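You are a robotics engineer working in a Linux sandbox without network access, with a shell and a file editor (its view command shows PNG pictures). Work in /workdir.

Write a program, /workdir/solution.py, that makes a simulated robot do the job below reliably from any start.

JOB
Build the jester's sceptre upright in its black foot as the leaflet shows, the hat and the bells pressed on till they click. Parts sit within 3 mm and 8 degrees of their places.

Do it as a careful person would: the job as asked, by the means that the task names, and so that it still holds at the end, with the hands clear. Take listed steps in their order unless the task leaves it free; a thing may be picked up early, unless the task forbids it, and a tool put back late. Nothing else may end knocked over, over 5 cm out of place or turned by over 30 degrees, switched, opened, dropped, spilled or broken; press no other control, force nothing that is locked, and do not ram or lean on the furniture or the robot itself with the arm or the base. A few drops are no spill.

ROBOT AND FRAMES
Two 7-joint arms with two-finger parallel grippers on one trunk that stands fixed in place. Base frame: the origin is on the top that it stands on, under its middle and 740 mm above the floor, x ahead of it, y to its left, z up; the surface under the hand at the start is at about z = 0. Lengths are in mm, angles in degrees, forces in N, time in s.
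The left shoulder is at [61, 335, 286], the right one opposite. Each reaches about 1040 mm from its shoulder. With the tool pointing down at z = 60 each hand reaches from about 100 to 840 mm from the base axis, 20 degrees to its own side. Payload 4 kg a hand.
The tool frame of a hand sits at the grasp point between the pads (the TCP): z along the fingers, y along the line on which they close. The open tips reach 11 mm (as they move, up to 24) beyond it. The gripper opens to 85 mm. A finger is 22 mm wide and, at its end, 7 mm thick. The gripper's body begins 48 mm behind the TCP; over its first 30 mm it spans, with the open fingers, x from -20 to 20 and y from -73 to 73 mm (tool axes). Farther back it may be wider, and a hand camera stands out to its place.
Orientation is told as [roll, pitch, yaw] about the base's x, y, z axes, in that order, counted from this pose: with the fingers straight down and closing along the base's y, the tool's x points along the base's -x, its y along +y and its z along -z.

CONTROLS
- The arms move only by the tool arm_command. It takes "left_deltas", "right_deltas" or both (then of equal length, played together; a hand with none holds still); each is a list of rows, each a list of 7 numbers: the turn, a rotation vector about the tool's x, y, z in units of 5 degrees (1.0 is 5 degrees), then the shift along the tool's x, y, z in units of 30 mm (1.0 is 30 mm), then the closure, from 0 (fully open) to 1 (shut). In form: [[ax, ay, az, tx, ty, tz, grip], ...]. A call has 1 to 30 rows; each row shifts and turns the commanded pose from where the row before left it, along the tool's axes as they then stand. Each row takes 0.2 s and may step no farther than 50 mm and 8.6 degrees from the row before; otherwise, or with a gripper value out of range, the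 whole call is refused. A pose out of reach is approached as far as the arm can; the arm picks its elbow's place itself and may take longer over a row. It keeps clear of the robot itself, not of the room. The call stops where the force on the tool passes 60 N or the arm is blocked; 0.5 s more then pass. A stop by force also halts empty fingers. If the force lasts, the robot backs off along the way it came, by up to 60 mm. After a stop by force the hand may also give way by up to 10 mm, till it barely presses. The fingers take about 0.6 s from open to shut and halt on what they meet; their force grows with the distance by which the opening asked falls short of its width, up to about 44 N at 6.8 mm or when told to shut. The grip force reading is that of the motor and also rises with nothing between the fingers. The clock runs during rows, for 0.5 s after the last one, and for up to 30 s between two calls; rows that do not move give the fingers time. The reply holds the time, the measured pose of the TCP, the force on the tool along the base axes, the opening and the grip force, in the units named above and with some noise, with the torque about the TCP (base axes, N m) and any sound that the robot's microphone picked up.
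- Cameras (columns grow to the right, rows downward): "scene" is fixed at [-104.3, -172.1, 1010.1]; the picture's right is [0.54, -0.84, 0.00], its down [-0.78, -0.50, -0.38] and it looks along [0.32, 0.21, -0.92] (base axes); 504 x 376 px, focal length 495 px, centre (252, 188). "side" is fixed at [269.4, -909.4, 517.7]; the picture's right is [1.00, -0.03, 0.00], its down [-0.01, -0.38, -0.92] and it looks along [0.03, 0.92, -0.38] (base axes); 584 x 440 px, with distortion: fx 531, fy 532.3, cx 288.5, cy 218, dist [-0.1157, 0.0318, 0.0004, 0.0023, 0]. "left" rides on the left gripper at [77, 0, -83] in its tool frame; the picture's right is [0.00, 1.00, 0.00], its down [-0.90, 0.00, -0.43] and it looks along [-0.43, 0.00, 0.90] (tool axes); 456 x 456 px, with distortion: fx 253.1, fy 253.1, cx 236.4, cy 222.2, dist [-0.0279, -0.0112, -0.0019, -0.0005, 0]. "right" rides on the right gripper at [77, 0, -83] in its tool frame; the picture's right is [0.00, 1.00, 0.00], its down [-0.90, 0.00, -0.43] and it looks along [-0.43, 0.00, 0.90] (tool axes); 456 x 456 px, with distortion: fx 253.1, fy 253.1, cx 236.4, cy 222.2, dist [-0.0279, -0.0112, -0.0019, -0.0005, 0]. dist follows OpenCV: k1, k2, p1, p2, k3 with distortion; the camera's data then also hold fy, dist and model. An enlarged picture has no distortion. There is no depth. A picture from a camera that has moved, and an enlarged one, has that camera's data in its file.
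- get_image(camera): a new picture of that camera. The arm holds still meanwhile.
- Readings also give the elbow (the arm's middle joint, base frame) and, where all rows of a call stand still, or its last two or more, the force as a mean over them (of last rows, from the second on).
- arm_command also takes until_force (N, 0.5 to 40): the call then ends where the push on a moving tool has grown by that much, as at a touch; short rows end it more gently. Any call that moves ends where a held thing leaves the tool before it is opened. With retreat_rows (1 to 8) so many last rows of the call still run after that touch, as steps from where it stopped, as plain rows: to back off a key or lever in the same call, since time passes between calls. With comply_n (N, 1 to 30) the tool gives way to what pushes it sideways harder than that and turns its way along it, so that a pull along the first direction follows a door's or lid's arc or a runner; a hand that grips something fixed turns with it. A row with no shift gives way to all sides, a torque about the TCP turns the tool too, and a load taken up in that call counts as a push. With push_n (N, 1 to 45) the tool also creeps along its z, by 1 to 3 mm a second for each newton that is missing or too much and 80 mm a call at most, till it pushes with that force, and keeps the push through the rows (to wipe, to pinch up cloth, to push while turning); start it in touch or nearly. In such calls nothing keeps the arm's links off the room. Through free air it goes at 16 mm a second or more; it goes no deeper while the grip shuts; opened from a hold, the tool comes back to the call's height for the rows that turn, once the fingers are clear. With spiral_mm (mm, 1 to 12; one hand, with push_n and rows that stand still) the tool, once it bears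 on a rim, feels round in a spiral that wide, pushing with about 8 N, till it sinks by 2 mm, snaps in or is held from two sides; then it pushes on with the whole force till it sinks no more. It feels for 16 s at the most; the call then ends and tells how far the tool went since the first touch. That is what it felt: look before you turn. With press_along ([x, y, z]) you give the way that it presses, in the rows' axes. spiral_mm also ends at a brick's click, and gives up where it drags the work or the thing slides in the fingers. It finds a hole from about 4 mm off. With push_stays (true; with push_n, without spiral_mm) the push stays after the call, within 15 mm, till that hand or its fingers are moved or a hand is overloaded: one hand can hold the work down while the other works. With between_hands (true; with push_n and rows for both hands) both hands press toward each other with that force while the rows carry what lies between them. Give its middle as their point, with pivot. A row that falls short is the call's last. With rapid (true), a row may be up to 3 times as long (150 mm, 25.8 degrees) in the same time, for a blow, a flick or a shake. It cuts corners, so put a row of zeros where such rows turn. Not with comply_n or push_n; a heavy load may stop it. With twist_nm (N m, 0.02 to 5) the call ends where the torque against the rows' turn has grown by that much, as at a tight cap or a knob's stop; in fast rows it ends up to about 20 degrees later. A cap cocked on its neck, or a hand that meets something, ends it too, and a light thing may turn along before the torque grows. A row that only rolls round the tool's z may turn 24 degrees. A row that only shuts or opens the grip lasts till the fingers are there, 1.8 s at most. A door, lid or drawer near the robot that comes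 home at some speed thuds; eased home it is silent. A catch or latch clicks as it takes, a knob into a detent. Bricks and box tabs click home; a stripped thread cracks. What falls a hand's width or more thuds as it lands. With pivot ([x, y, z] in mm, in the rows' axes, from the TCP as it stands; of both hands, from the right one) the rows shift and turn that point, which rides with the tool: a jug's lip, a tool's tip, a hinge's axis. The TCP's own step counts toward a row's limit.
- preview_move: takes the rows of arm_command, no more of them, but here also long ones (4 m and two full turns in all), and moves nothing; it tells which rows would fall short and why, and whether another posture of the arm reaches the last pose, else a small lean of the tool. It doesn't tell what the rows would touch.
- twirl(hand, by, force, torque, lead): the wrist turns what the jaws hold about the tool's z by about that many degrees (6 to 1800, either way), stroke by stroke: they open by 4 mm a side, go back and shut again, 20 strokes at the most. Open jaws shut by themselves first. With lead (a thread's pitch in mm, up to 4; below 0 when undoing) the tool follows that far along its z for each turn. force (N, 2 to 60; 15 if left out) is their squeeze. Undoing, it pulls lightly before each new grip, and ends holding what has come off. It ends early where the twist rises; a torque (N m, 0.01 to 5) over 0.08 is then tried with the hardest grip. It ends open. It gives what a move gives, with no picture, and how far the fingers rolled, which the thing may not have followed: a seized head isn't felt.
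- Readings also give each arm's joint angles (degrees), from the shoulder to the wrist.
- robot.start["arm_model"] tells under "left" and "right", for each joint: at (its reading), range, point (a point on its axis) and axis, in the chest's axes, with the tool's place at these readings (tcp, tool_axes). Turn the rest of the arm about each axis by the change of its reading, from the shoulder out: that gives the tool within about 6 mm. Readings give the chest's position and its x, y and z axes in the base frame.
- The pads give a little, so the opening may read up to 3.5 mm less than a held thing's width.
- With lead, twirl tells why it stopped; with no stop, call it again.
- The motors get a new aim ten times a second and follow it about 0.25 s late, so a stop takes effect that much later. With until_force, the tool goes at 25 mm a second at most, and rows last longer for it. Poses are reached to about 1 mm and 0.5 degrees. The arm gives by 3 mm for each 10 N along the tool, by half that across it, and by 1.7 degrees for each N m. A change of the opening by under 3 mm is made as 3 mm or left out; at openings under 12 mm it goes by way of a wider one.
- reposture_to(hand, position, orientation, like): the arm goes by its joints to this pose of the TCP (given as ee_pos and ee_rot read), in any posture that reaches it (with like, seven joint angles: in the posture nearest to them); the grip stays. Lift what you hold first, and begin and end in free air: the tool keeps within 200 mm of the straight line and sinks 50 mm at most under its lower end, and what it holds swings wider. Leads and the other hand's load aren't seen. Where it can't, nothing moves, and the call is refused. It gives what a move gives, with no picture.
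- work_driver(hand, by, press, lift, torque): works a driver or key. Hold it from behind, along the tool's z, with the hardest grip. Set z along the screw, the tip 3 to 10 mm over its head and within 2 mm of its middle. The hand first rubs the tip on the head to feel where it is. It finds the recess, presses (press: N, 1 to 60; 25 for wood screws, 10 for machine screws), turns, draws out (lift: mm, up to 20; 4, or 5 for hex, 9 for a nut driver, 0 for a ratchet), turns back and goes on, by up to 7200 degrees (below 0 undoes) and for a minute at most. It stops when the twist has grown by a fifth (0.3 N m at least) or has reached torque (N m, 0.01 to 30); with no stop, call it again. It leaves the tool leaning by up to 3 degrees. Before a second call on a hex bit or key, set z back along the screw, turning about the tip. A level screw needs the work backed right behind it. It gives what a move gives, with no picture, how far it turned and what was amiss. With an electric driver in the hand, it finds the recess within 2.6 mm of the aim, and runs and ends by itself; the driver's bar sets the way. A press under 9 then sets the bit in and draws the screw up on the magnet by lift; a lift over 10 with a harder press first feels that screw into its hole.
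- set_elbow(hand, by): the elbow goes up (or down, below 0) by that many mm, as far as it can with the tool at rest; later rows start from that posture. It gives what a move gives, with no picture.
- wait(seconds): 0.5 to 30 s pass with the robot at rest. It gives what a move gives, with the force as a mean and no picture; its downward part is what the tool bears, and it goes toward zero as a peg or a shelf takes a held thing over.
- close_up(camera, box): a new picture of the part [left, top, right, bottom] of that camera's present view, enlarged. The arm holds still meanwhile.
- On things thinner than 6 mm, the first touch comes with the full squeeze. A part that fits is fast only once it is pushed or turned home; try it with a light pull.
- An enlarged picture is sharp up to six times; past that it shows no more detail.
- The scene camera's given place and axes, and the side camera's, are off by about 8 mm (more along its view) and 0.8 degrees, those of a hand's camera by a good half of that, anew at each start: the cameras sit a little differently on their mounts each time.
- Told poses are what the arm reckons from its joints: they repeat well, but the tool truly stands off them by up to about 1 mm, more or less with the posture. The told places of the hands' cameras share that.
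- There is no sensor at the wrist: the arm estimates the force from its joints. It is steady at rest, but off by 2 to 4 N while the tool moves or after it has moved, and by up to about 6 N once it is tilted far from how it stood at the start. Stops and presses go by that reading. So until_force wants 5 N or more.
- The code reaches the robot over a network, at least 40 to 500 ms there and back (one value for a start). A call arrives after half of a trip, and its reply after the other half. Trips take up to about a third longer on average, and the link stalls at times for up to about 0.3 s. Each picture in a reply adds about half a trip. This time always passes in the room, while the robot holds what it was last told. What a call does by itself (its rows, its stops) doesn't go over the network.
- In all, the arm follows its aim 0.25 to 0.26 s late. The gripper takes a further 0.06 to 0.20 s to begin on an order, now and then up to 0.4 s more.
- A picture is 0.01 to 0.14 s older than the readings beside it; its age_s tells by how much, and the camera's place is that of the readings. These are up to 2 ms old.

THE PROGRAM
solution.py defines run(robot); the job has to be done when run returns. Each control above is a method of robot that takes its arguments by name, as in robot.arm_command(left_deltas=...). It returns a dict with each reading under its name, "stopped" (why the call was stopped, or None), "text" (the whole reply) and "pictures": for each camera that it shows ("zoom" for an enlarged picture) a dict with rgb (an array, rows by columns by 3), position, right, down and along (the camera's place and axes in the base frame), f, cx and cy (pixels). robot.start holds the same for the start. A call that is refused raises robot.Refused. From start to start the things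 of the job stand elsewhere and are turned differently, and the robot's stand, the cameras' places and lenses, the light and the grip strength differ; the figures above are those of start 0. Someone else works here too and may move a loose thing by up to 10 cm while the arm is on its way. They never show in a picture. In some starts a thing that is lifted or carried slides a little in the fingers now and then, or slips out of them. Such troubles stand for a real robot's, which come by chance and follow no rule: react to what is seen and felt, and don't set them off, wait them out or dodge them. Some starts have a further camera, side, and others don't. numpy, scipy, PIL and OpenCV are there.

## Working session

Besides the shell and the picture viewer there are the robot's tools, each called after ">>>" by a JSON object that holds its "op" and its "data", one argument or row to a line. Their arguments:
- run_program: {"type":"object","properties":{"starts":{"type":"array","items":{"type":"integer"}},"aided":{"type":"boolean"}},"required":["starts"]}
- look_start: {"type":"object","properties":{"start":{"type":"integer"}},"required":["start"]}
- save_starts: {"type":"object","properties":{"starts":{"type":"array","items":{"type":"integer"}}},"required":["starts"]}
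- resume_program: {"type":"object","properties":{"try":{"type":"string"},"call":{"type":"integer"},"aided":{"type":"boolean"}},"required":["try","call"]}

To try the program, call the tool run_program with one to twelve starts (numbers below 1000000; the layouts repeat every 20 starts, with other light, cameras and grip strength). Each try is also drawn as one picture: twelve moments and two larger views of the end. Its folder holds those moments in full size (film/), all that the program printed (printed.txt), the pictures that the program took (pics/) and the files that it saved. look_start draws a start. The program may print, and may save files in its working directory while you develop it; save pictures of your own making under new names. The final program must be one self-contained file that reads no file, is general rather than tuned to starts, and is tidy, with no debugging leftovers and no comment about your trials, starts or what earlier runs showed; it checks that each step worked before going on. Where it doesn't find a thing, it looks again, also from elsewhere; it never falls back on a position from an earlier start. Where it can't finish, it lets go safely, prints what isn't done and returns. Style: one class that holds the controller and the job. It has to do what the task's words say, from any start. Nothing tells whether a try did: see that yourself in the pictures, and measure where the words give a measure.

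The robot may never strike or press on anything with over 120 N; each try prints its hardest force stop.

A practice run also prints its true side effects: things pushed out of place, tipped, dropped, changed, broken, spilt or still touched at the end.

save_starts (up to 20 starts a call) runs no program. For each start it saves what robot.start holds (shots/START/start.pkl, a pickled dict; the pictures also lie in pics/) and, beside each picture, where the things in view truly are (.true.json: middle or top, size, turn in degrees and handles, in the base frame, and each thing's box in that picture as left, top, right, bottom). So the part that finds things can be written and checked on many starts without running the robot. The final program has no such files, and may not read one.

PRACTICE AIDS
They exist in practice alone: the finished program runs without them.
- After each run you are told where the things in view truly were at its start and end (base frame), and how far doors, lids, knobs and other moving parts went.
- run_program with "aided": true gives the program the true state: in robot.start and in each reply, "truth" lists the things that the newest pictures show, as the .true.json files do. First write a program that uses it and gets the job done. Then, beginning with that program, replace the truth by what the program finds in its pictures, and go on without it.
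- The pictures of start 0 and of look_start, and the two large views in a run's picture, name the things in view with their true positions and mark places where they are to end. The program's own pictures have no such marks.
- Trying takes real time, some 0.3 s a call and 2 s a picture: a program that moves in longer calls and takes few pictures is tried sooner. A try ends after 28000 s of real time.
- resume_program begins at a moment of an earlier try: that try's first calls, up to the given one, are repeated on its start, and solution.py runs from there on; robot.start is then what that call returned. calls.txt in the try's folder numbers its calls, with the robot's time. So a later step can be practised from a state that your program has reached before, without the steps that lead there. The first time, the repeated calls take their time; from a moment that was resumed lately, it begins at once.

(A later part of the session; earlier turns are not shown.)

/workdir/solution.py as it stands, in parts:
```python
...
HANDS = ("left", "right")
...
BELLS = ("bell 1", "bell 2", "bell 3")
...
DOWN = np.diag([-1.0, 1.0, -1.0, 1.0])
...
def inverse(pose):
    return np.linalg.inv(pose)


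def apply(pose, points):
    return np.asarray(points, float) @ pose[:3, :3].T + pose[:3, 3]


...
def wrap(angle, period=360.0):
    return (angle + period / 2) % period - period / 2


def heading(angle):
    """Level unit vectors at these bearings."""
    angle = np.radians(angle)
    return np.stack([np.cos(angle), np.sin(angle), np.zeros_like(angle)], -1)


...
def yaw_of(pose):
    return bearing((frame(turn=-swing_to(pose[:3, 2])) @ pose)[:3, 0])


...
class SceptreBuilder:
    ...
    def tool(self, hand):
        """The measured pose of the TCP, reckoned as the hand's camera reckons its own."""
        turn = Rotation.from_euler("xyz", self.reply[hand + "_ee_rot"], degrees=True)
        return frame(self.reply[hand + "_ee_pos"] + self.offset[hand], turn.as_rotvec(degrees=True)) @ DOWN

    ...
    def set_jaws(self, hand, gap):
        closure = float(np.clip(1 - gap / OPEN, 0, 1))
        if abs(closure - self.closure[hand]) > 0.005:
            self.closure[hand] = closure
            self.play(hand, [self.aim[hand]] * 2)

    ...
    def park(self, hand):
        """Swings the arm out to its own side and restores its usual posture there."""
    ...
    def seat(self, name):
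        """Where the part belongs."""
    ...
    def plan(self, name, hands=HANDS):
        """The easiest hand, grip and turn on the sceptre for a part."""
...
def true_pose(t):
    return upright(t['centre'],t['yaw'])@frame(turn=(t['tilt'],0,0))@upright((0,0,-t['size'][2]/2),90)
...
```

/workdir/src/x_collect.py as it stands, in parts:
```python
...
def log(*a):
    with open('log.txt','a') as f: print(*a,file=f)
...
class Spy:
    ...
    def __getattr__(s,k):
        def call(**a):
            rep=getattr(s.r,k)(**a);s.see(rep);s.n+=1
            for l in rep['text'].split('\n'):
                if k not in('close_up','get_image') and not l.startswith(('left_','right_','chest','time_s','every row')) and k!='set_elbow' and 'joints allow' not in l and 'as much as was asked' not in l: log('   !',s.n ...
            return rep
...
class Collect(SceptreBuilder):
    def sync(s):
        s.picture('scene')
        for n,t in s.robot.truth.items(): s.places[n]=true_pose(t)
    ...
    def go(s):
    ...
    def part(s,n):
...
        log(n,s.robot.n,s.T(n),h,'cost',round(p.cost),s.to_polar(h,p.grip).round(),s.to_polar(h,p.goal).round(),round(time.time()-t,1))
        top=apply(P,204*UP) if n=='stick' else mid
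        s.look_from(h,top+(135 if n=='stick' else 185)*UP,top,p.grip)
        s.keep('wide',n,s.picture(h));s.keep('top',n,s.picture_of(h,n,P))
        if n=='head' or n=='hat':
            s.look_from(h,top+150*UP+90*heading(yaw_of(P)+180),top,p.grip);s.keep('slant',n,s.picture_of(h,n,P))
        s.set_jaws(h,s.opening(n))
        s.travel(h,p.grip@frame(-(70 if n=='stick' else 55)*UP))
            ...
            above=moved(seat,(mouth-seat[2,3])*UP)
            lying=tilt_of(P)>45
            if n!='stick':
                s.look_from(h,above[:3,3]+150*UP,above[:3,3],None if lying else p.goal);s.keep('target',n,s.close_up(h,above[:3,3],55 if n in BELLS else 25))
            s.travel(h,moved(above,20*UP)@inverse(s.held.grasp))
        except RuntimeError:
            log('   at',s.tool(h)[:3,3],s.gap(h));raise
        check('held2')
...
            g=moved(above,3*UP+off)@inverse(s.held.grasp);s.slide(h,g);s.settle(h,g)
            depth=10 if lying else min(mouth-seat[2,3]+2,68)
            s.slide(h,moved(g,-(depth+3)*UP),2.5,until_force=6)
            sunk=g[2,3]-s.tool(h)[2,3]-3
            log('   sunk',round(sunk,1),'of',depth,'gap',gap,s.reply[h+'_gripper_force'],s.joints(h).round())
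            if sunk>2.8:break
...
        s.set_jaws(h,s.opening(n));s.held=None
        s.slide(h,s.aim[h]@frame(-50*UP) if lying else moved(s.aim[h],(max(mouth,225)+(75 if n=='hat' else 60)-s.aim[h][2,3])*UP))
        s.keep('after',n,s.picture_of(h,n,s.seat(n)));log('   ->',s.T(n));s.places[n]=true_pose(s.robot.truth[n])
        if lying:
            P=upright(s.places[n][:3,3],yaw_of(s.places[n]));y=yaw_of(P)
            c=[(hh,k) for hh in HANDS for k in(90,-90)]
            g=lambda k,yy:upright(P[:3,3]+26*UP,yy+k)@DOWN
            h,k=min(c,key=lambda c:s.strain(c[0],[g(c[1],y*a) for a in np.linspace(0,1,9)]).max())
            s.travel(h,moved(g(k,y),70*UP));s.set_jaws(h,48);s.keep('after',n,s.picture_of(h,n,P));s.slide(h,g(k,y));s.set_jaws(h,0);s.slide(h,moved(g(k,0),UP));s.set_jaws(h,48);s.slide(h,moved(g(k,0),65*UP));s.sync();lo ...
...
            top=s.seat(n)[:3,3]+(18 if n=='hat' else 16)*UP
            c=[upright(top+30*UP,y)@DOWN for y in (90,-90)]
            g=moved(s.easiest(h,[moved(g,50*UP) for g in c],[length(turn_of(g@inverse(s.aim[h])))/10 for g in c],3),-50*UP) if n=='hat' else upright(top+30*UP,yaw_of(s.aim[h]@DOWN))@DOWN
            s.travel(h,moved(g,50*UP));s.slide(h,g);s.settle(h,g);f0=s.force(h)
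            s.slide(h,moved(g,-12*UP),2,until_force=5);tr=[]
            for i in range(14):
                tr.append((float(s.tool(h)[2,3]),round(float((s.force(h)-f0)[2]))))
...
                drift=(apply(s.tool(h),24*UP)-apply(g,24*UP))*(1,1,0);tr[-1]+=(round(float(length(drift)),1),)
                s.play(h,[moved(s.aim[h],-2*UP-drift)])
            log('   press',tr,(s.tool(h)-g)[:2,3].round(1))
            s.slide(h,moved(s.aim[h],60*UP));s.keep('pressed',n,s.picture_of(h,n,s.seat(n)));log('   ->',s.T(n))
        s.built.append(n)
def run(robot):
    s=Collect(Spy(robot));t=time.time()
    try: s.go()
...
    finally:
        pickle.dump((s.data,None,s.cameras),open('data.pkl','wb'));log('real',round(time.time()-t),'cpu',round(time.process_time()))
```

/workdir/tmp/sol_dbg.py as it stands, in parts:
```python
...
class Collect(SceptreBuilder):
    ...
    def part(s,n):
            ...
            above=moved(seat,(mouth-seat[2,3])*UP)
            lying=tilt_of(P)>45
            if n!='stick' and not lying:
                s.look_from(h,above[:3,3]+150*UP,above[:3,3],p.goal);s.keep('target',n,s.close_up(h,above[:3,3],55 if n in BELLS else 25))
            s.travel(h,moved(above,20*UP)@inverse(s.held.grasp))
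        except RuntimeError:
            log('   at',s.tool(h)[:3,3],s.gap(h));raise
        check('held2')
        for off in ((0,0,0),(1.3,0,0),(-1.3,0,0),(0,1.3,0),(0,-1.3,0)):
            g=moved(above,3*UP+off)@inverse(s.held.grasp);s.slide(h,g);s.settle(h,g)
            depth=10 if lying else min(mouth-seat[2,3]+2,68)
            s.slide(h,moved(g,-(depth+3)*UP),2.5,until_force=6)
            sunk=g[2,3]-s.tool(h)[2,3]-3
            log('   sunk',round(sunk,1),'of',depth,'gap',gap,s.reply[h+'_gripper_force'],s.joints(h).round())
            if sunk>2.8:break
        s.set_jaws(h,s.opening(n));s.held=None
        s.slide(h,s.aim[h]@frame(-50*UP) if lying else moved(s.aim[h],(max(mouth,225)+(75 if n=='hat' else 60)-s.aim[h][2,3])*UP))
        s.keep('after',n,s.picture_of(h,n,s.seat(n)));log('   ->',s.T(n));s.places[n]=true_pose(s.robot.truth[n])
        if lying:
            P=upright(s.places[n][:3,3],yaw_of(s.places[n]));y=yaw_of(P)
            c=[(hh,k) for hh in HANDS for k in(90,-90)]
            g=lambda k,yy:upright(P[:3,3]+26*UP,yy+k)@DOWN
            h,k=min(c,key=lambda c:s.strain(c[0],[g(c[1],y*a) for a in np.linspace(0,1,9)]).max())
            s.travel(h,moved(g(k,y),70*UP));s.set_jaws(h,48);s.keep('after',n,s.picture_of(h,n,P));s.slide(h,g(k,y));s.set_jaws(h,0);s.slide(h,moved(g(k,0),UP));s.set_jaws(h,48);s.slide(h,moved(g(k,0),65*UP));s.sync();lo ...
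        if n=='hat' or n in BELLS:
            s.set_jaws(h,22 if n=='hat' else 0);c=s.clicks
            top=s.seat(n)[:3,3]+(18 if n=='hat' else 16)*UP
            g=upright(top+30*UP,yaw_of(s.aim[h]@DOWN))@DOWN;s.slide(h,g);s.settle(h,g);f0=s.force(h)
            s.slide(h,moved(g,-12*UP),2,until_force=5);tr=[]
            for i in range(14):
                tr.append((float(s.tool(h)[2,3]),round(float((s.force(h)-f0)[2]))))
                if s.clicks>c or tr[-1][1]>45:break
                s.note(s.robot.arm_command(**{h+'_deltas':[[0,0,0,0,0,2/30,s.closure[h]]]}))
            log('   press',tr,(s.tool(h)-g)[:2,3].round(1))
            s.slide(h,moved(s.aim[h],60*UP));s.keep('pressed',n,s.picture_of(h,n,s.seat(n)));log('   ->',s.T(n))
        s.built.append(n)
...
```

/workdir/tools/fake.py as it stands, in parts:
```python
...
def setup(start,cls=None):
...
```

View /workdir/tmp/a.png

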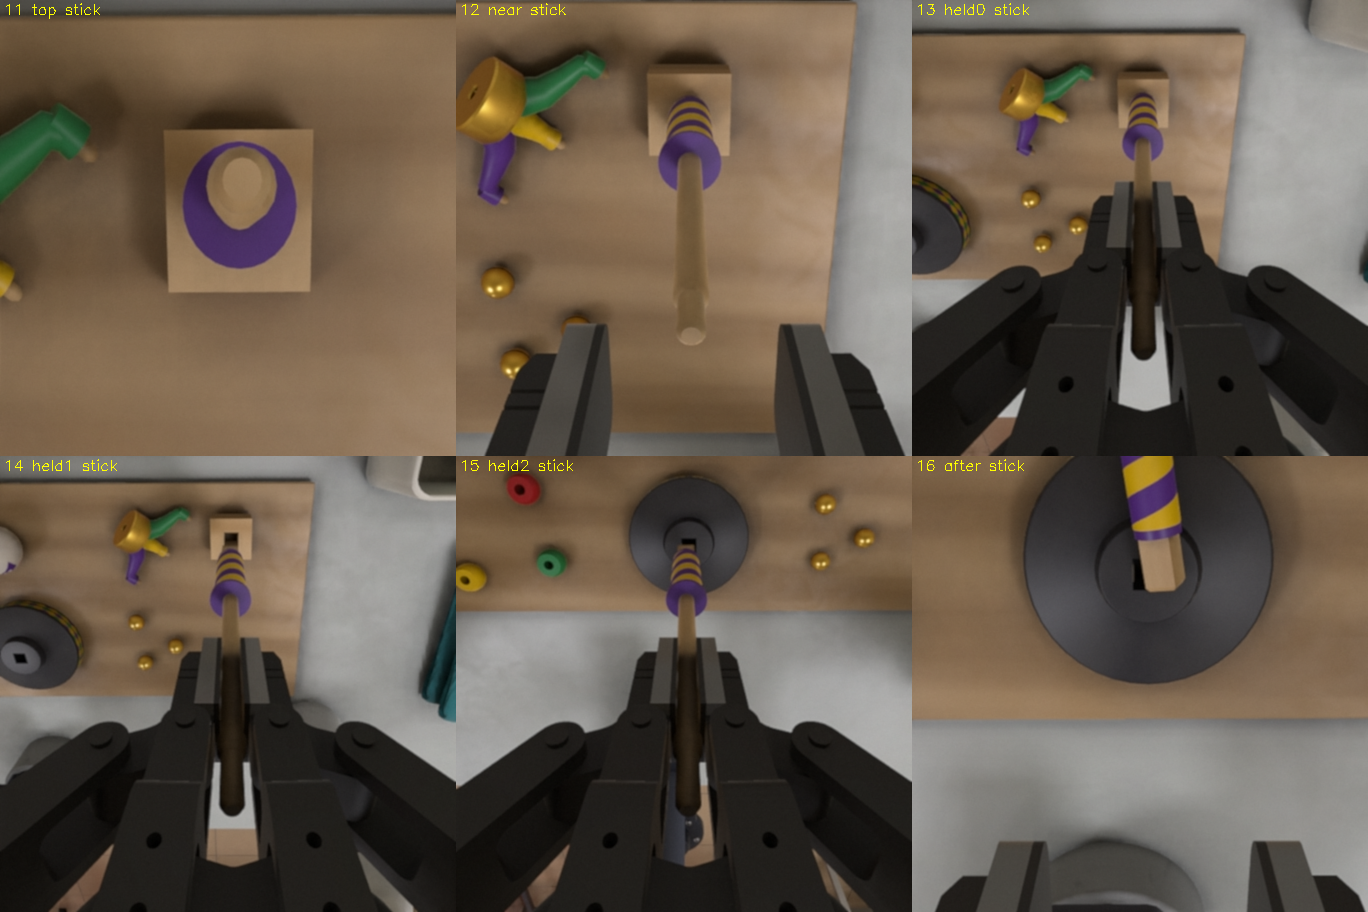

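```bash
cd /workdir; python3 - <<'E'
s=open('src/x_collect.py').read()
s=s.replace("s.set_jaws(h,22 if n=='hat' else 0);c=s.clicks","s.set_jaws(h,22 if n=='hat' else 0);c0=s.clicks").replace("if s.clicks>c or","if s.clicks>c0 or")
s=s.replace("for off in ((0,0,0),(1.3,0,0),(-1.3,0,0),(0,1.3,0),(0,-1.3,0)):","for off in [np.zeros(3),*(1.3*heading(np.arange(0,360,90.))),*(2.3*heading(np.arange(0,360,45.)))]:")
s=s.replace("            if sunk>2.8:break\n","            if sunk>2.8:break\n        else: raise SystemExit\n")
s=s.replace("and 'joints allow' not in l","and k!='set_elbow' and 'joints allow' not in l")
s=s.replace("        if n=='hat' or n in BELLS:\n","        if (n=='hat' or n in BELLS) and s.clicks==c1:\n").replace("        s.sync();t=time.time();p=","        c1=s.clicks;s.sync();t=time.time();p=")
s=s.replace("    try: s.go()\n","    try: s.go()\n    except SystemExit: log('FAIL gave up')\n")
open('src/x_collect.py','w').write(s)
E
cat src/{a_head,b_shapes,c_motion,d_vision,f_job,x_collect}.py > solution.py; python3 -c "import ast;ast.parse(open('solution.py').read())"; grep -n "c0\|c1\|SystemExit" src/x_collect.py | cut -c1-140
```

```text
54:        c1=s.clicks;s.sync();t=time.time();p=s.plan(n,['right']);h=p.hand;P=s.places[n];part=SHAPES[n];mid=apply(P,part.middle)
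95:        else: raise SystemExit
105:        if (n=='hat' or n in BELLS) and s.clicks==c1:
106:            s.set_jaws(h,22 if n=='hat' else 0);c0=s.clicks
114:                if s.clicks>c0 or tr[-1][1]>45:break
123:    except SystemExit: log('FAIL gave up')
```

>>> {"op": "run_program", "data": {
  "starts": [5,7,9,10,11,12,13,14],
  "aided": true
}}

```text
start 5: the program ran to its end; ended at 599 s after 360 calls; force stops 0; side effects: js bell0 is still touched; picture: runs/011_start5/film.png
truly, at the start (base frame, mm): striped stick middle [418.0, -335.0, 117.0], turned -90.0 degrees; green bead middle [356.0, -322.0, 19.0], turned 20.0 degrees; yellow bead middle [269.0, 84.0, 19.0], turned -46.0 degrees; red bead middle [309.0, 34.0, 19.0], turned 115.0 degrees; large lilac ruff middle [408.0, -10.0, 23.0], turned -90.0 degrees; small pink ruff middle [398.0, 80.0, 23.0], turned -90.0 degrees; jester head middle [431.0, -127.0, 30.0], turned 59.0 degrees; jester hat middle [388.0, -235.0, 36.0], turned -90.0 degrees; gold bell middle [269.0, -226.0, 19.0], turned -112.0 degrees; gold bell middle [429.0, -199.0, 19.0], turned 8.0 degrees; gold bell middle [267.0, -29.0, 19.0], turned -162.0 degrees; sceptre leaflet middle [609.0, -167.0, 133.0], turned -87.0 degrees; sceptre work board middle [343.0, -120.0, 18.0], turned -90.0 degrees; teal painting t-shirt middle [570.0, -614.0, 36.0], its own corners (two of the hem, then the upper outer ends) [[649.0, -609.0, 5.0], [577.0, -618.0, 5.0], [521.0, -516.0, 5.0], [625.0, -691.0, 5.0]], the middle of its top edge [486.0, -591.0, 9.0], 20% lying open; shirt basket middle [573.0, -605.0, 45.0], turned 90.0 degrees; iron foot middle [298.0, -120.0, 26.0], turned -90.0 degrees
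truly, at the end (base frame, mm): striped stick middle [298.0, -120.0, 123.0], turned -90.0 degrees; green bead middle [299.0, -120.0, 119.0], turned 25.0 degrees; yellow bead middle [298.0, -120.0, 134.0], turned -55.0 degrees; red bead middle [299.0, -120.0, 150.0], turned 126.0 degrees; large lilac ruff middle [298.0, -120.0, 162.0], turned -92.0 degrees; small pink ruff middle [298.0, -120.0, 169.0], turned -91.0 degrees; jester head middle [299.0, -119.0, 191.0], turned -90.0 degrees; jester hat middle [299.0, -120.0, 237.0], turned -90.0 degrees; gold bell middle [300.0, -122.0, 269.0], turned -125.0 degrees; gold bell middle [429.0, -199.0, 19.0], turned 8.0 degrees; gold bell middle [267.0, -29.0, 19.0], turned -162.0 degrees; iron foot middle [298.0, -120.0, 26.0], turned -90.0 degrees; sceptre work board middle [343.0, -120.0, 18.0], turned -90.0 degrees; sceptre leaflet middle [609.0, -167.0, 133.0], turned -87.0 degrees

start 7: the program ran to its end; ended at 510 s after 307 calls; force stops 0; side effects: none; picture: runs/011_start7/film.png
truly, at the start (base frame, mm): striped stick middle [318.0, -235.0, 117.0], turned -90.0 degrees; green bead middle [199.0, 99.0, 19.0], turned -100.0 degrees; yellow bead middle [193.0, 167.0, 19.0], turned 135.0 degrees; red bead middle [250.0, 77.0, 19.0], turned 104.0 degrees; large lilac ruff middle [308.0, 90.0, 23.0], turned -90.0 degrees; small pink ruff middle [298.0, 180.0, 23.0], turned -90.0 degrees; jester head middle [308.0, -20.0, 30.0], turned -90.0 degrees; jester hat middle [326.0, -147.0, 23.0], turned -11.0 degrees; gold bell middle [203.0, -169.0, 19.0], turned 88.0 degrees; gold bell middle [238.0, -156.0, 19.0], turned 70.0 degrees; gold bell middle [157.0, -121.0, 19.0], turned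 -148.0 degrees; teal painting t-shirt middle [470.0, -514.0, 36.0], its own corners (two of the hem, then the upper outer ends) [[549.0, -510.0, 5.0], [477.0, -518.0, 5.0], [421.0, -416.0, 5.0], [525.0, -591.0, 5.0]], the middle of its top edge [386.0, -491.0, 9.0], 20% lying open; shirt basket middle [473.0, -505.0, 45.0], turned 90.0 degrees; sceptre leaflet middle [512.0, -68.0, 133.0], turned -91.0 degrees; sceptre work board middle [243.0, -20.0, 18.0], turned -90.0 degrees; iron foot middle [198.0, -20.0, 26.0], turned -90.0 degrees
truly, at the end (base frame, mm): striped stick middle [198.0, -20.0, 123.0], turned -88.0 degrees; green bead middle [198.0, -20.0, 119.0], turned -95.0 degrees; yellow bead middle [198.0, -20.0, 134.0], turned 133.0 degrees; red bead middle [198.0, -20.0, 150.0], turned 97.0 degrees; large lilac ruff middle [198.0, -20.0, 162.0], turned -87.0 degrees; small pink ruff middle [198.0, -20.0, 169.0], turned -87.0 degrees; jester head middle [198.0, -20.0, 191.0], turned -92.0 degrees; jester hat middle [198.0, -20.0, 237.0], turned -90.0 degrees; gold bell middle [203.0, -169.0, 19.0], turned 88.0 degrees; gold bell middle [238.0, -156.0, 19.0], turned 70.0 degrees; gold bell middle [157.0, -121.0, 19.0], turned -148.0 degrees; iron foot middle [198.0, -20.0, 26.0], turned -90.0 degrees; sceptre work board middle [243.0, -20.0, 18.0], turned -90.0 degrees; folded teal t-shirt middle [213.0, -555.0, 31.0], turned -89.0 degrees; folded teal t-shirt middle [223.0, -551.0, 10.0], turned -91.0 degrees; sceptre leaflet middle [512.0, -68.0, 133.0], turned -91.0 degrees

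start 9: the program ran to its end; ended at 490 s after 301 calls; force stops 0; side effects: none; picture: runs/011_start9/film.png
truly, at the start (base frame, mm): striped stick middle [418.0, -285.0, 117.0], turned -90.0 degrees; green bead middle [351.0, 12.0, 19.0], turned 173.0 degrees; yellow bead middle [294.0, -172.0, 19.0], turned -177.0 degrees; red bead middle [271.0, -234.0, 19.0], turned -155.0 degrees; large lilac ruff middle [408.0, 40.0, 23.0], turned -90.0 degrees; small pink ruff middle [398.0, 130.0, 23.0], turned -90.0 degrees; jester head middle [394.0, -45.0, 30.0], turned -166.0 degrees; jester hat middle [415.0, -220.0, 23.0], turned -16.0 degrees; gold bell middle [365.0, -144.0, 19.0], turned -9.0 degrees; gold bell middle [337.0, -218.0, 19.0], turned -18.0 degrees; gold bell middle [298.0, -275.0, 19.0], turned -90.0 degrees; sceptre leaflet middle [621.0, -63.0, 133.0], turned -86.0 degrees; sceptre work board middle [343.0, -70.0, 18.0], turned -90.0 degrees; iron foot middle [298.0, -70.0, 26.0], turned -90.0 degrees; teal painting t-shirt middle [570.0, -564.0, 36.0], its own corners (two of the hem, then the upper outer ends) [[649.0, -559.0, 5.0], [577.0, -568.0, 5.0], [521.0, -466.0, 5.0], [625.0, -641.0, 5.0]], the middle of its top edge [486.0, -541.0, 9.0], 20% lying open; folded teal t-shirt middle [313.0, -605.0, 31.0], turned -89.0 degrees
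truly, at the end (base frame, mm): striped stick middle [298.0, -70.0, 123.0], turned -89.0 degrees; green bead middle [298.0, -70.0, 119.0], turned 180.0 degrees; yellow bead middle [299.0, -70.0, 134.0], turned -179.0 degrees; red bead middle [299.0, -70.0, 150.0], turned -146.0 degrees; large lilac ruff middle [298.0, -70.0, 162.0], turned -89.0 degrees; small pink ruff middle [298.0, -70.0, 169.0], turned -89.0 degrees; jester head middle [299.0, -70.0, 191.0], turned -88.0 degrees; jester hat middle [298.0, -70.0, 236.0], turned -90.0 degrees; gold bell middle [365.0, -144.0, 19.0], turned -9.0 degrees; gold bell middle [337.0, -218.0, 19.0], turned -18.0 degrees; gold bell middle [298.0, -275.0, 19.0], turned -90.0 degrees; iron foot middle [298.0, -70.0, 26.0], turned -90.0 degrees; sceptre work board middle [343.0, -70.0, 18.0], turned -90.0 degrees; folded teal t-shirt middle [313.0, -605.0, 31.0], turned -89.0 degrees; folded teal t-shirt middle [323.0, -601.0, 10.0], turned -91.0 degrees; red tape gun middle [187.0, -836.0, 29.0], turned 10.0 degrees

start 10: the program crashed; ended at 33 s after 13 calls; force stops 0; side effects: none; picture: runs/011_start10/film.png
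truly, at the start (base frame, mm): striped stick middle [318.0, -335.0, 117.0], turned -90.0 degrees; green bead middle [188.0, -15.0, 19.0], turned -90.0 degrees; yellow bead middle [210.0, 47.0, 19.0], turned -90.0 degrees; red bead middle [303.0, -69.0, 19.0], turned 3.0 degrees; large lilac ruff middle [308.0, -10.0, 23.0], turned -90.0 degrees; small pink ruff middle [298.0, 80.0, 23.0], turned -90.0 degrees; jester head middle [174.0, -231.0, 30.0], turned 39.0 degrees; jester hat middle [324.0, -227.0, 23.0], turned -121.0 degrees; gold bell middle [227.0, -44.0, 19.0], turned -56.0 degrees; gold bell middle [247.0, -318.0, 19.0], turned 70.0 degrees; gold bell middle [198.0, -325.0, 19.0], turned -90.0 degrees; teal painting t-shirt middle [470.0, -614.0, 36.0], its own corners (two of the hem, then the upper outer ends) [[549.0, -610.0, 5.0], [477.0, -618.0, 5.0], [421.0, -516.0, 5.0], [525.0, -691.0, 5.0]], the middle of its top edge [386.0, -591.0, 9.0], 20% lying open; shirt basket middle [473.0, -605.0, 45.0], turned 90.0 degrees; sceptre leaflet middle [522.0, -192.0, 133.0], turned -87.0 degrees; folded teal t-shirt middle [213.0, -655.0, 31.0], turned -89.0 degrees; folded teal t-shirt middle [223.0, -651.0, 10.0], turned -91.0 degrees
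truly, at the end (base frame, mm): striped stick middle [318.0, -335.0, 117.0], turned -90.0 degrees; green bead middle [188.0, -15.0, 19.0], turned -90.0 degrees; yellow bead middle [210.0, 47.0, 19.0], turned -90.0 degrees; red bead middle [303.0, -69.0, 19.0], turned 3.0 degrees; large lilac ruff middle [308.0, -10.0, 23.0], turned -90.0 degrees; small pink ruff middle [298.0, 80.0, 23.0], turned -90.0 degrees; jester head middle [174.0, -231.0, 30.0], turned 39.0 degrees; jester hat middle [324.0, -227.0, 23.0], turned -121.0 degrees; gold bell middle [227.0, -44.0, 19.0], turned -56.0 degrees; gold bell middle [247.0, -318.0, 19.0], turned 70.0 degrees; gold bell middle [198.0, -325.0, 19.0], turned -90.0 degrees; folded teal t-shirt middle [213.0, -655.0, 31.0], turned -89.0 degrees; folded teal t-shirt middle [223.0, -651.0, 10.0], turned -91.0 degrees; teal painting t-shirt middle [470.0, -614.0, 36.0], its own corners (two of the hem, then the upper outer ends) [[549.0, -610.0, 5.0], [477.0, -618.0, 5.0], [421.0, -516.0, 5.0], [525.0, -691.0, 5.0]], the middle of its top edge [386.0, -591.0, 9.0], 20% lying open; shirt basket middle [473.0, -605.0, 45.0], turned 90.0 degrees; red tape gun middle [87.0, -886.0, 29.0], turned 10.0 degrees
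Traceback (most recent call last):
  File "solution.py", line 956, in run
    try: s.go()
         ~~~~^^
  File "solution.py", line 878, in go
    s.travel(h,upright(F*(1,1,0)+z*UP,az+rel)@DOWN@frame((*off,0)))
    ~~~~~~~~^^^^^^^^^^^^^^^^^^^^^^^^^^^^^^^^^^^^^^^^^^^^^^^^^^^^^^^
  File "solution.py", line 563, in travel
    raise RuntimeError(f"the {hand} hand finds no clear way")
RuntimeError: the right hand finds no clear way

start 11: the program ran to its end; ended at 650 s after 394 calls; force stops 0; side effects: none; picture: runs/011_start11/film.png
truly, at the start (base frame, mm): striped stick middle [368.0, -285.0, 117.0], turned -90.0 degrees; green bead middle [259.0, 117.0, 19.0], turned 14.0 degrees; yellow bead middle [210.0, 83.0, 19.0], turned -88.0 degrees; red bead middle [291.0, 67.0, 19.0], turned -90.0 degrees; large lilac ruff middle [358.0, 40.0, 23.0], turned -90.0 degrees; small pink ruff middle [348.0, 130.0, 23.0], turned -90.0 degrees; jester head middle [359.0, -38.0, 30.0], turned 52.0 degrees; jester hat middle [338.0, -185.0, 36.0], turned -90.0 degrees; gold bell middle [281.0, -215.0, 19.0], turned -118.0 degrees; gold bell middle [221.0, -210.0, 19.0], turned -59.0 degrees; gold bell middle [262.0, -149.0, 19.0], turned -28.0 degrees; sceptre leaflet middle [566.0, -158.0, 133.0], turned -87.0 degrees; teal painting t-shirt middle [520.0, -564.0, 36.0], its own corners (two of the hem, then the upper outer ends) [[599.0, -560.0, 5.0], [527.0, -568.0, 5.0], [471.0, -466.0, 5.0], [575.0, -641.0, 5.0]], the middle of its top edge [436.0, -541.0, 9.0], 20% lying open; shirt basket middle [523.0, -555.0, 45.0], turned 90.0 degrees; sceptre work board middle [293.0, -70.0, 18.0], turned -90.0 degrees; iron foot middle [248.0,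 -70.0, 26.0], turned -90.0 degrees
truly, at the end (base frame, mm): striped stick middle [248.0, -70.0, 123.0], turned -90.0 degrees; green bead middle [248.0, -70.0, 119.0], turned 10.0 degrees; yellow bead middle [249.0, -70.0, 134.0], turned -102.0 degrees; red bead middle [248.0, -70.0, 150.0], turned -83.0 degrees; large lilac ruff middle [248.0, -70.0, 162.0], turned -90.0 degrees; small pink ruff middle [248.0, -70.0, 169.0], turned -90.0 degrees; jester head middle [248.0, -70.0, 191.0], turned -90.0 degrees; jester hat middle [249.0, -69.0, 237.0], turned -90.0 degrees; gold bell middle [249.0, -69.0, 264.0], turned -122.0 degrees; gold bell middle [249.0, -29.0, 259.0], turned 15.0 degrees; gold bell middle [249.0, -109.0, 259.0], turned -59.0 degrees; iron foot middle [248.0, -70.0, 26.0], turned -90.0 degrees; sceptre work board middle [293.0, -70.0, 18.0], turned -90.0 degrees; sceptre leaflet middle [566.0, -158.0, 133.0], turned -87.0 degrees

start 12: the program ran to its end; ended at 420 s after 301 calls; force stops 0; side effects: none; picture: runs/011_start12/film.png
truly, at the start (base frame, mm): striped stick middle [318.0, -235.0, 117.0], turned -90.0 degrees; green bead middle [154.0, 88.0, 19.0], turned -117.0 degrees; yellow bead middle [224.0, 68.0, 19.0], turned 154.0 degrees; red bead middle [176.0, 170.0, 19.0], turned 54.0 degrees; large lilac ruff middle [308.0, 90.0, 23.0], turned -90.0 degrees; small pink ruff middle [298.0, 180.0, 23.0], turned -90.0 degrees; jester head middle [308.0, -20.0, 30.0], turned -90.0 degrees; jester hat middle [275.0, -203.0, 23.0], turned 81.0 degrees; gold bell middle [163.0, -132.0, 19.0], turned -76.0 degrees; gold bell middle [198.0, -106.0, 19.0], turned 114.0 degrees; gold bell middle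 [155.0, -200.0, 19.0], turned 47.0 degrees; sceptre leaflet middle [519.0, 12.0, 133.0], turned -94.0 degrees; sceptre work board middle [243.0, -20.0, 18.0], turned -90.0 degrees; iron foot middle [198.0, -20.0, 26.0], turned -90.0 degrees; teal painting t-shirt middle [470.0, -514.0, 36.0], its own corners (two of the hem, then the upper outer ends) [[549.0, -510.0, 5.0], [477.0, -518.0, 5.0], [421.0, -416.0, 5.0], [525.0, -591.0, 5.0]], the middle of its top edge [386.0, -491.0, 9.0], 20% lying open; shirt basket middle [473.0, -505.0, 45.0], turned 90.0 degrees
truly, at the end (base frame, mm): striped stick middle [198.0, -20.0, 123.0], turned -90.0 degrees; green bead middle [198.0, -19.0, 119.0], turned -120.0 degrees; yellow bead middle [198.0, -20.0, 134.0], turned 145.0 degrees; red bead middle [198.0, -20.0, 150.0], turned 59.0 degrees; large lilac ruff middle [198.0, -20.0, 162.0], turned -90.0 degrees; small pink ruff middle [198.0, -20.0, 169.0], turned -82.0 degrees; jester head middle [198.0, -20.0, 191.0], turned -90.0 degrees; jester hat middle [198.0, -20.0, 236.0], turned -90.0 degrees; gold bell middle [163.0, -132.0, 19.0], turned -76.0 degrees; gold bell middle [198.0, -106.0, 19.0], turned 114.0 degrees; gold bell middle [155.0, -200.0, 19.0], turned 47.0 degrees; iron foot middle [198.0, -20.0, 26.0], turned -90.0 degrees; sceptre work board middle [243.0, -20.0, 18.0], turned -90.0 degrees; folded teal t-shirt middle [213.0, -555.0, 31.0], turned -89.0 degrees; folded teal t-shirt middle [223.0, -551.0, 10.0], turned -91.0 degrees; sceptre leaflet middle [519.0, 12.0, 133.0], turned -94.0 degrees

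start 13: the program ran to its end; ended at 465 s after 303 calls; force stops 0; side effects: none; picture: runs/011_start13/film.png
truly, at the start (base frame, mm): striped stick middle [418.0, -285.0, 117.0], turned -90.0 degrees; green bead middle [281.0, 54.0, 19.0], turned -126.0 degrees; yellow bead middle [321.0, 111.0, 19.0], turned 155.0 degrees; red bead middle [341.0, 67.0, 19.0], turned -90.0 degrees; large lilac ruff middle [408.0, 40.0, 23.0], turned -90.0 degrees; small pink ruff middle [398.0, 130.0, 23.0], turned -90.0 degrees; jester head middle [432.0, -40.0, 30.0], turned 101.0 degrees; jester hat middle [350.0, -187.0, 23.0], turned -108.0 degrees; gold bell middle [330.0, -276.0, 19.0], turned 89.0 degrees; gold bell middle [279.0, -171.0, 19.0], turned -61.0 degrees; gold bell middle [273.0, -278.0, 19.0], turned 57.0 degrees; sceptre leaflet middle [606.0, -17.0, 133.0], turned -95.0 degrees; teal painting t-shirt middle [570.0, -564.0, 36.0], its own corners (two of the hem, then the upper outer ends) [[649.0, -559.0, 5.0], [577.0, -568.0, 5.0], [521.0, -466.0, 5.0], [625.0, -641.0, 5.0]], the middle of its top edge [486.0, -541.0, 9.0], 20% lying open; folded teal t-shirt middle [313.0, -605.0, 31.0], turned -89.0 degrees; shirt basket middle [573.0, -555.0, 45.0], turned 90.0 degrees; folded teal t-shirt middle [323.0, -601.0, 10.0], turned -91.0 degrees
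truly, at the end (base frame, mm): striped stick middle [298.0, -70.0, 123.0], turned -87.0 degrees; green bead middle [298.0, -70.0, 119.0], turned -127.0 degrees; yellow bead middle [298.0, -70.0, 134.0], turned 141.0 degrees; red bead middle [298.0, -70.0, 150.0], turned -82.0 degrees; large lilac ruff middle [298.0, -70.0, 162.0], turned -88.0 degrees; small pink ruff middle [298.0, -70.0, 169.0], turned -87.0 degrees; jester head middle [298.0, -70.0, 191.0], turned -87.0 degrees; jester hat middle [298.0, -70.0, 236.0], turned -90.0 degrees; gold bell middle [330.0, -276.0, 19.0], turned 89.0 degrees; gold bell middle [279.0, -171.0, 19.0], turned -61.0 degrees; gold bell middle [273.0, -278.0, 19.0], turned 57.0 degrees; iron foot middle [298.0, -70.0, 26.0], turned -90.0 degrees; sceptre work board middle [343.0, -70.0, 18.0], turned -90.0 degrees; folded teal t-shirt middle [313.0, -605.0, 31.0], turned -89.0 degrees; folded teal t-shirt middle [323.0, -601.0, 10.0], turned -91.0 degrees; sceptre leaflet middle [606.0, -17.0, 133.0], turned -95.0 degrees

start 14: the program crashed; ended at 28 s after 13 calls; force stops 0; side effects: none; picture: runs/011_start14/film.png
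truly, at the start (base frame, mm): striped stick middle [318.0, -335.0, 117.0], turned -90.0 degrees; green bead middle [169.0, -11.0, 19.0], turned 28.0 degrees; yellow bead middle [207.0, 72.0, 19.0], turned 60.0 degrees; red bead middle [241.0, 17.0, 19.0], turned -90.0 degrees; large lilac ruff middle [308.0, -10.0, 23.0], turned -90.0 degrees; small pink ruff middle [298.0, 80.0, 23.0], turned -90.0 degrees; jester head middle [323.0, -115.0, 30.0], turned 30.0 degrees; jester hat middle [310.0, -239.0, 23.0], turned -63.0 degrees; gold bell middle [239.0, -43.0, 19.0], turned -126.0 degrees; gold bell middle [247.0, -233.0, 19.0], turned 172.0 degrees; gold bell middle [188.0, -252.0, 19.0], turned -32.0 degrees; sceptre leaflet middle [514.0, -97.0, 133.0], turned -90.0 degrees; teal painting t-shirt middle [470.0, -614.0, 36.0], its own corners (two of the hem, then the upper outer ends) [[549.0, -610.0, 5.0], [477.0, -618.0, 5.0], [421.0, -516.0, 5.0], [525.0, -691.0, 5.0]], the middle of its top edge [386.0, -591.0, 9.0], 20% lying open; shirt basket middle [473.0, -605.0, 45.0], turned 90.0 degrees; folded teal t-shirt middle [213.0, -655.0, 31.0], turned -89.0 degrees; folded teal t-shirt middle [223.0, -651.0, 10.0], turned -91.0 degrees
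truly, at the end (base frame, mm): striped stick middle [318.0, -335.0, 117.0], turned -90.0 degrees; green bead middle [169.0, -11.0, 19.0], turned 28.0 degrees; yellow bead middle [207.0, 72.0, 19.0], turned 60.0 degrees; red bead middle [241.0, 17.0, 19.0], turned -90.0 degrees; large lilac ruff middle [308.0, -10.0, 23.0], turned -90.0 degrees; small pink ruff middle [298.0, 80.0, 23.0], turned -90.0 degrees; jester head middle [323.0, -115.0, 30.0], turned 30.0 degrees; jester hat middle [310.0, -239.0, 23.0], turned -63.0 degrees; gold bell middle [239.0, -43.0, 19.0], turned -126.0 degrees; gold bell middle [247.0, -233.0, 19.0], turned 172.0 degrees; gold bell middle [188.0, -252.0, 19.0], turned -32.0 degrees; folded teal t-shirt middle [213.0, -655.0, 31.0], turned -89.0 degrees; folded teal t-shirt middle [223.0, -651.0, 10.0], turned -91.0 degrees; teal painting t-shirt middle [470.0, -614.0, 36.0], its own corners (two of the hem, then the upper outer ends) [[549.0, -610.0, 5.0], [477.0, -618.0, 5.0], [421.0, -516.0, 5.0], [525.0, -691.0, 5.0]], the middle of its top edge [386.0, -591.0, 9.0], 20% lying open; shirt basket middle [473.0, -605.0, 45.0], turned 90.0 degrees; red tape gun middle [87.0, -886.0, 29.0], turned 10.0 degrees
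Traceback (most recent call last):
  File "solution.py", line 956, in run
    try: s.go()
         ~~~~^^
  File "solution.py", line 878, in go
    s.travel(h,upright(F*(1,1,0)+z*UP,az+rel)@DOWN@frame((*off,0)))
    ~~~~~~~~^^^^^^^^^^^^^^^^^^^^^^^^^^^^^^^^^^^^^^^^^^^^^^^^^^^^^^^
  File "solution.py", line 563, in travel
    raise RuntimeError(f"the {hand} hand finds no clear way")
RuntimeError: the right hand finds no clear way
```

```bash
cd /workdir; for i in 5 7 9 11 12 13; do echo == $i; grep -E "FAIL|slid|!|real|press|   at" runs/011_start$i/log.txt | cut -c1-260 | tr -s ' '| uniq; done; tail -18 runs/011_start5/log.txt | cut -c1-100 | tr -s ' '
```

```text
== 5
 slid held2 [-0.3 -0.7 -3.1] [299.0, -120.0, 252.0] y-97.0 t0 57.3 [ 298.78074382 -120.84040643 261.47872116]
 ! 258 arm_command heard: snap
 press [(253.96558737224478, -1)] [0.2 0.7]
FAIL gave up
real 712 cpu 8
== 7
 slid held2 [-0.7 0.4 -2.7] [199.0, -20.0, 256.0] y134.0 t2 25.6 [197.9396619 -20.41304669 272.00076778]
 slid held2 [-1.6 -0.6 -1.5] [198.0, -21.0, 272.0] y-152.0 t1 36.0 [205.69173729 -34.71176529 250.74348601]
 ! 287 arm_command heard: snap
 press [(254.0021079206531, 1)] [-1.1 -0.7]
FAIL bell 1 no hand can take the bell 1 where it is [203.0, -169.0, 19.0] y88.0 t0
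FAIL bell 2 no hand can take the bell 2 where it is [238.0, -156.0, 19.0] y70.0 t0
FAIL bell 3 no hand can take the bell 3 where it is [157.0, -121.0, 19.0] y-148.0 t0
real 522 cpu 8
== 9
 ! 281 arm_command heard: snap
 press [(254.5269459365446, 2, 0.6), (254.3269459365446, 5, 0.4), (254.2269459365446, 8, 0.5), (254.1269459365446, 10, 0.5), (253.1269459365446, 11)] [-0. -0.4]
FAIL bell 1 no hand can take the bell 1 where it is [365.0, -144.0, 19.0] y-9.0 t0
FAIL bell 2 no hand can take the bell 2 where it is [337.0, -218.0, 19.0] y-18.0 t0
FAIL bell 3 no hand can take the bell 3 where it is [298.0, -275.0, 19.0] y-90.0 t0
real 531 cpu 8
== 11
 ! 254 arm_command heard: snap
 ! 303 arm_command heard: snap
 press [(296.66357478362437, 1, 1.0), (296.16357478362437, 5, 0.6), (295.9635747836244, 8, 0.1), (295.86357478362436, 12, 1.1), (294.9635747836244, 13)] [ 0.5 -0.2]
 ! 347 arm_command heard: snap
 press [(291.30168040207366, 3, 1.4), (291.4016804020737, 5, 0.1), (291.10168040207367, 9, 1.0), (290.9016804020737, 13, 1.1), (290.9016804020737, 15, 0.7), (290.60168040207367, 18, 0.9), (290.5016804020737, 22, 0.9), (290.10168040207367, 25, 0.9), (289.8016
 ! 392 arm_command heard: snap
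 press [(291.70688080975845, 0, 0.7), (291.20688080975845, 4, 0.4), (290.80688080975847, 8, 0.5), (290.80688080975847, 10, 0.6), (290.5068808097584, 14, 0.6), (290.30688080975847, 19, 0.6), (289.4068808097584, 21)] [-0.2 -0. ]
real 774 cpu 10
== 12
 slid held1 [ 2.7 0.3 -2.2] [279.0, -205.0, 84.0] y80.0 t113 35.5 [ 270.06465086 -203.46659228 104.77117411]
 ! 281 arm_command heard: snap
 press [(253.70166065070154, 1, 0.3), (253.50166065070152, 4, 0.3), (253.40166065070153, 8, 0.4), (253.10166065070155, 13, 1.2), (252.20166065070154, 15)] [-0.1 -0.2]
FAIL bell 1 no hand can take the bell 1 where it is [163.0, -132.0, 19.0] y-76.0 t0
FAIL bell 2 no hand can take the bell 2 where it is [198.0, -106.0, 19.0] y114.0 t0
FAIL bell 3 no hand can take the bell 3 where it is [155.0, -200.0, 19.0] y47.0 t0
real 453 cpu 8
== 13
 ! 283 arm_command heard: snap
 press [(253.68378396228889, 1, 0.6), (253.18378396228889, 4, 0.8), (253.0837839622889, 7, 0.4), (252.88378396228887, 10, 0.7), (252.78378396228888, 13, 0.3), (251.88378396228887, 15)] [0.4 0.5]
FAIL bell 1 no hand can take the bell 1 where it is [330.0, -276.0, 19.0] y89.0 t0
FAIL bell 2 no hand can take the bell 2 where it is [279.0, -171.0, 19.0] y-61.0 t0
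FAIL bell 3 no hand can take the bell 3 where it is [273.0, -278.0, 19.0] y57.0 t0
real 519 cpu 8
 press [(253.96558737224478, -1)] [0.2 0.7]
 -> [299.0, -120.0, 237.0] y-90.0 t0
bell 1 261 [269.0, -226.0, 19.0] y-112.0 t0 right cost 40 [234. 26. 40. 6. 15. 158.] [319. 41.
 sunk 2.4 of 7.5 gap 16.8 33.7 [ 49. 11. 23. 101. -15. 82. -37.]
 sunk 2.3 of 7.5 gap 16.8 33.6 [ 48. 11. 22. 101. -15. 82. -37.]
 sunk 2.2 of 7.5 gap 16.8 33.4 [ 48. 11. 22. 101. -15. 82. -37.]
 sunk 2.4 of 7.5 gap 16.8 33.8 [ 48. 11. 22. 101. -15. 81. -37.]
 sunk 2.3 of 7.5 gap 16.8 34.4 [ 48. 11. 22. 101. -15. 81. -37.]
 sunk 2.3 of 7.5 gap 16.8 34.1 [ 48. 11. 22. 101. -15. 82. -37.]
 sunk 2.3 of 7.5 gap 16.8 34.0 [ 47. 12. 22. 100. -15. 82. -37.]
 sunk -1.9 of 7.5 gap 16.8 33.6 [ 48. 11. 21. 100. -15. 82. -38.]
 sunk 2.1 of 7.5 gap 16.8 33.9 [ 47. 11. 21. 101. -15. 81. -38.]
 sunk -1.8 of 7.5 gap 16.8 33.8 [ 47. 10. 21. 101. -14. 82. -38.]
 sunk -1.6 of 7.5 gap 16.8 33.0 [ 47. 11. 21. 101. -14. 82. -37.]
 sunk -1.7 of 7.5 gap 16.8 33.8 [ 47. 11. 21. 101. -14. 82. -37.]
 sunk -1.7 of 7.5 gap 16.8 33.9 [ 46. 11. 21. 100. -14. 82. -37.]
FAIL gave up
real 712 cpu 8
```

```bash
cd /workdir; export OMP_NUM_THREADS=1 OPENBLAS_NUM_THREADS=1; cat > tmp/h.py <<'E'
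exec(open('solution.py').read());exec(open('tools/fake.py').read())
np.set_printoptions(suppress=True,precision=1,linewidth=200)
for R in ('011_start5','011_start7','011_start12','011_start11'):
    data,_,cams=pickle.load(open(f'runs/{R}/data.pkl','rb'));print(R)
    D={}
    for tag,n,v,t in data:
        if tag.startswith('held'): D.setdefault(n,[]).append((apply(inverse(v.tool),t[n]['centre']),wrap(t[n]['yaw']-yaw_of(v.tool@DOWN)),t[n]['tilt']))
    for n,l in D.items(): print('  ',n,l[0][0],*[f"{(a[0]-l[0][0])} y{wrap(a[1]-l[0][1]):.0f} t{a[2]}" for a in l[1:]])
    if R=='011_start12':
        print(t['hat'],t['bell 1'])
        f,s=setup(12)
        for h in HANDS:s.park(h)
        for n,u in t.items(): s.places[n]=true_pose(u)
        print(s.seat('bell 1')[:3,3],s.plan('bell 1',['right']).cost)
E
python3 tmp/h.py 2>&1 | tr -s ' '; tail -12 runs/011_start12/log.txt | cut -c1-200; tail -8 runs/011_start12/calls.txt | cut -c1-200
```

```text
011_start5
 stick [-0.4 0.3 69.5] [-0.1 -0.2 -0.2] y0 t0 [-0.5 -0.7 0.3] y-0 t0
 green bead [ 0. 0. 18.2] [-0.2 0.1 0. ] y-0 t0 [ 0.6 -0.7 0.2] y-0 t0
 yellow bead [-0.3 -0.9 18.4] [-0. 0.3 -0.5] y-0 t0 [-0. 0. -0.8] y-0 t0
 red bead [-0.1 0.3 17.9] [ 0. -0.1 -0.2] y0 t0 [0.5 0.2 0.3] y0 t0
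 lilac ruff [-0.3 -0.7 12.7] [-0.2 0.5 0.5] y0 t0 [-0.6 0.5 -3.3] y-7 t0
 pink ruff [-0.3 -0.7 14.9] [0. 0.4 0.2] y0 t0 [0.4 0.7 0.3] y-0 t0
 head [-0.3 -0.2 12.9] [0.8 0.9 0.2] y-0 t0 [-0.1 -0.7 -0.2] y0 t0
 hat [ 0. -0.6 1.4] [-0.9 0.3 -0. ] y-0 t0 [-1. -0.1 0.6] y-0 t0
 bell 1 [ 3.9 0.2 20.3] [-0.8 -0.4 0.1] y-0 t0 [-0.6 -0.5 1.9] y-19 t2
011_start7
 stick [-0.8 -0.8 70. ] [ 0.5 0.6 -0.3] y-0 t0 [0.4 0.4 0.1] y-0 t0
 green bead [-0.3 -0.7 18.1] [-0.1 0.1 -0.3] y0 t0 [-0.2 0.5 0.4] y-1 t0
 yellow bead [ 0.1 0.7 18.8] [-0.3 -0.5 -0.4] y-0 t0 [-1. 0. -2.8] y-1 t2
 red bead [-0. 0.4 18.1] [-0.2 -0.6 -0.5] y-0 t0 [-0.1 -0.2 -0.5] y-0 t0
 lilac ruff [ 0.3 -1.1 13.1] [0.3 0.4 0.1] y-0 t1 [-0.6 0.2 0.3] y-0 t1
 pink ruff [-0.1 -0.2 15.8] [ 0.6 -0.6 -0.1] y0 t1 [-0.3 -0.7 0.1] y-0 t1
 head [-0.2 -1.3 13. ] [-0.2 -0.1 -0.4] y0 t0 [ 0.4 0.3 -1.2] y-4 t0
 hat [-18.8 0.5 20.3] [ 0.3 0.1 -0.4] y-0 t114 [ 0.6 -0.8 -1.1] y-3 t1
011_start12
 stick [ 0.2 -0.3 70.6] [-0.2 -0.6 0.1] y-0 t0 [-0.6 -0.5 0.1] y0 t0
 green bead [ 0. 0.3 18.8] [-0.3 -0.2 -0.3] y0 t0 [-0.7 -0.6 0.4] y-0 t0
 yellow bead [-0.4 -0.8 17.7] [0. 0.5 0.5] y-0 t0 [-0.5 0.1 -1.6] y-10 t0
 red bead [-0.6 -0.5 18.6] [ 0.4 -0.1 -0.2] y0 t0 [ 0.2 -0.2 -0.4] y-1 t0
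 lilac ruff [ 0.4 0.1 12.2] [0. 0.4 0.3] y0 t0 [0. 0.7 0.1] y0 t0
 pink ruff [-0.1 0.3 15. ] [-0.7 0. -0. ] y0 t0 [ 0.5 0.1 -1.3] y7 t0
 head [ 0.1 0.6 12.6] [ 0.2 -0.8 -0.5] y-0 t0 [-0.1 -0.5 0.1] y-0 t0
 hat [19.5 0.1 13. ] [-0.5 0.1 -0.5] y0 t113 [-1. 0.2 -0.2] y4 t1
{'name': 'jester hat', 'centre': [198.0, -20.0, 236.0], 'size': [90.0, 36.0, 50.0], 'yaw': -90.0, 'tilt': 0, 'foot_top_z': [211.0, 260.0]} {'name': 'gold bell', 'centre': [163.0, -132.0, 19.0], 'size': [17.0, 17.0, 15.0], 'yaw': -76.0, 'tilt': 0, 'foot_top_z': [11.0, 26.0]}
[198. -20. 255.5] 66.025
011_start11
 stick [ 0.3 0.5 70.4] [-0.1 0.3 -0.5] y-0 t0 [-0. -0.2 -0.6] y-0 t0
 green bead [-0. 0.1 19. ] [0. 0.4 0.2] y0 t0 [0.1 0.1 0.2] y-0 t0
 yellow bead [-0.8 -0.2 19.3] [-0. 0.1 0. ] y0 t0 [-0.4 0.3 0. ] y-0 t0
 red bead [-0.2 -0.1 17.9] [-0. 0.1 0.2] y-0 t0 [ 0.6 0.5 -0.3] y-0 t0
 lilac ruff [ 0.5 0.1 13.4] [-0.9 -0.2 0.4] y-0 t0 [-0.1 -0.4 0.8] y-0 t0
 pink ruff [ 0.3 0.2 14.9] [-0.1 -0.1 0.4] y0 t0 [-0.1 -0.3 -0.1] y-0 t0
 head [-0.7 0.4 13. ] [ 0.1 0.2 -0.3] y-0 t0 [ 1.1 -0.2 -0. ] y0 t0
 hat [0.1 0.5 1.6] [ 0.2 -0.3 -0.1] y-0 t0 [-0. -0.3 -0. ] y0 t0
 bell 1 [ 2.1 0.8 20.6] [ 0.1 -0.1 0.5] y0 t0 [-0.1 -1. 0.1] y-2 t0
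 bell 2 [ 5.2 0.6 20.7] [0. 0.1 0.3] y0 t0 [-0.5 -0.3 -0.3] y-0 t0
 bell 3 [ 4.5 -0.2 20.4] [-0.3 -0.4 0.4] y1 t0 [-0.8 -0.3 -0.1] y0 t1
   -> [198.0, -20.0, 237.0] y-115.0 t0
   -> [198.0, -20.0, 237.0] y-90.0 t0
   ! 281 arm_command heard: snap
   press [(253.70166065070154, 1, 0.3), (253.50166065070152, 4, 0.3), (253.40166065070153, 8, 0.4), (253.10166065070155, 13, 1.2), (252.20166065070154, 15)] [-0.1 -0.2]
   -> [198.0, -20.0, 236.0] y-90.0 t0
FAIL bell 1 no hand can take the bell 1 where it is [163.0, -132.0, 19.0] y-76.0 t0
FAIL bell 1 no hand can take the bell 1 where it is [163.0, -132.0, 19.0] y-76.0 t0
FAIL bell 2 no hand can take the bell 2 where it is [198.0, -106.0, 19.0] y114.0 t0
FAIL bell 2 no hand can take the bell 2 where it is [198.0, -106.0, 19.0] y114.0 t0
FAIL bell 3 no hand can take the bell 3 where it is [155.0, -200.0, 19.0] y47.0 t0
FAIL bell 3 no hand can take the bell 3 where it is [155.0, -200.0, 19.0] y47.0 t0
real 453 cpu 8
294 412.1 s wait
295 412.1 s get_image
296 412.3 s get_image
297 416.1 s wait
298 416.1 s get_image
299 416.3 s get_image
300 420.1 s wait
301 420.2 s get_image
```

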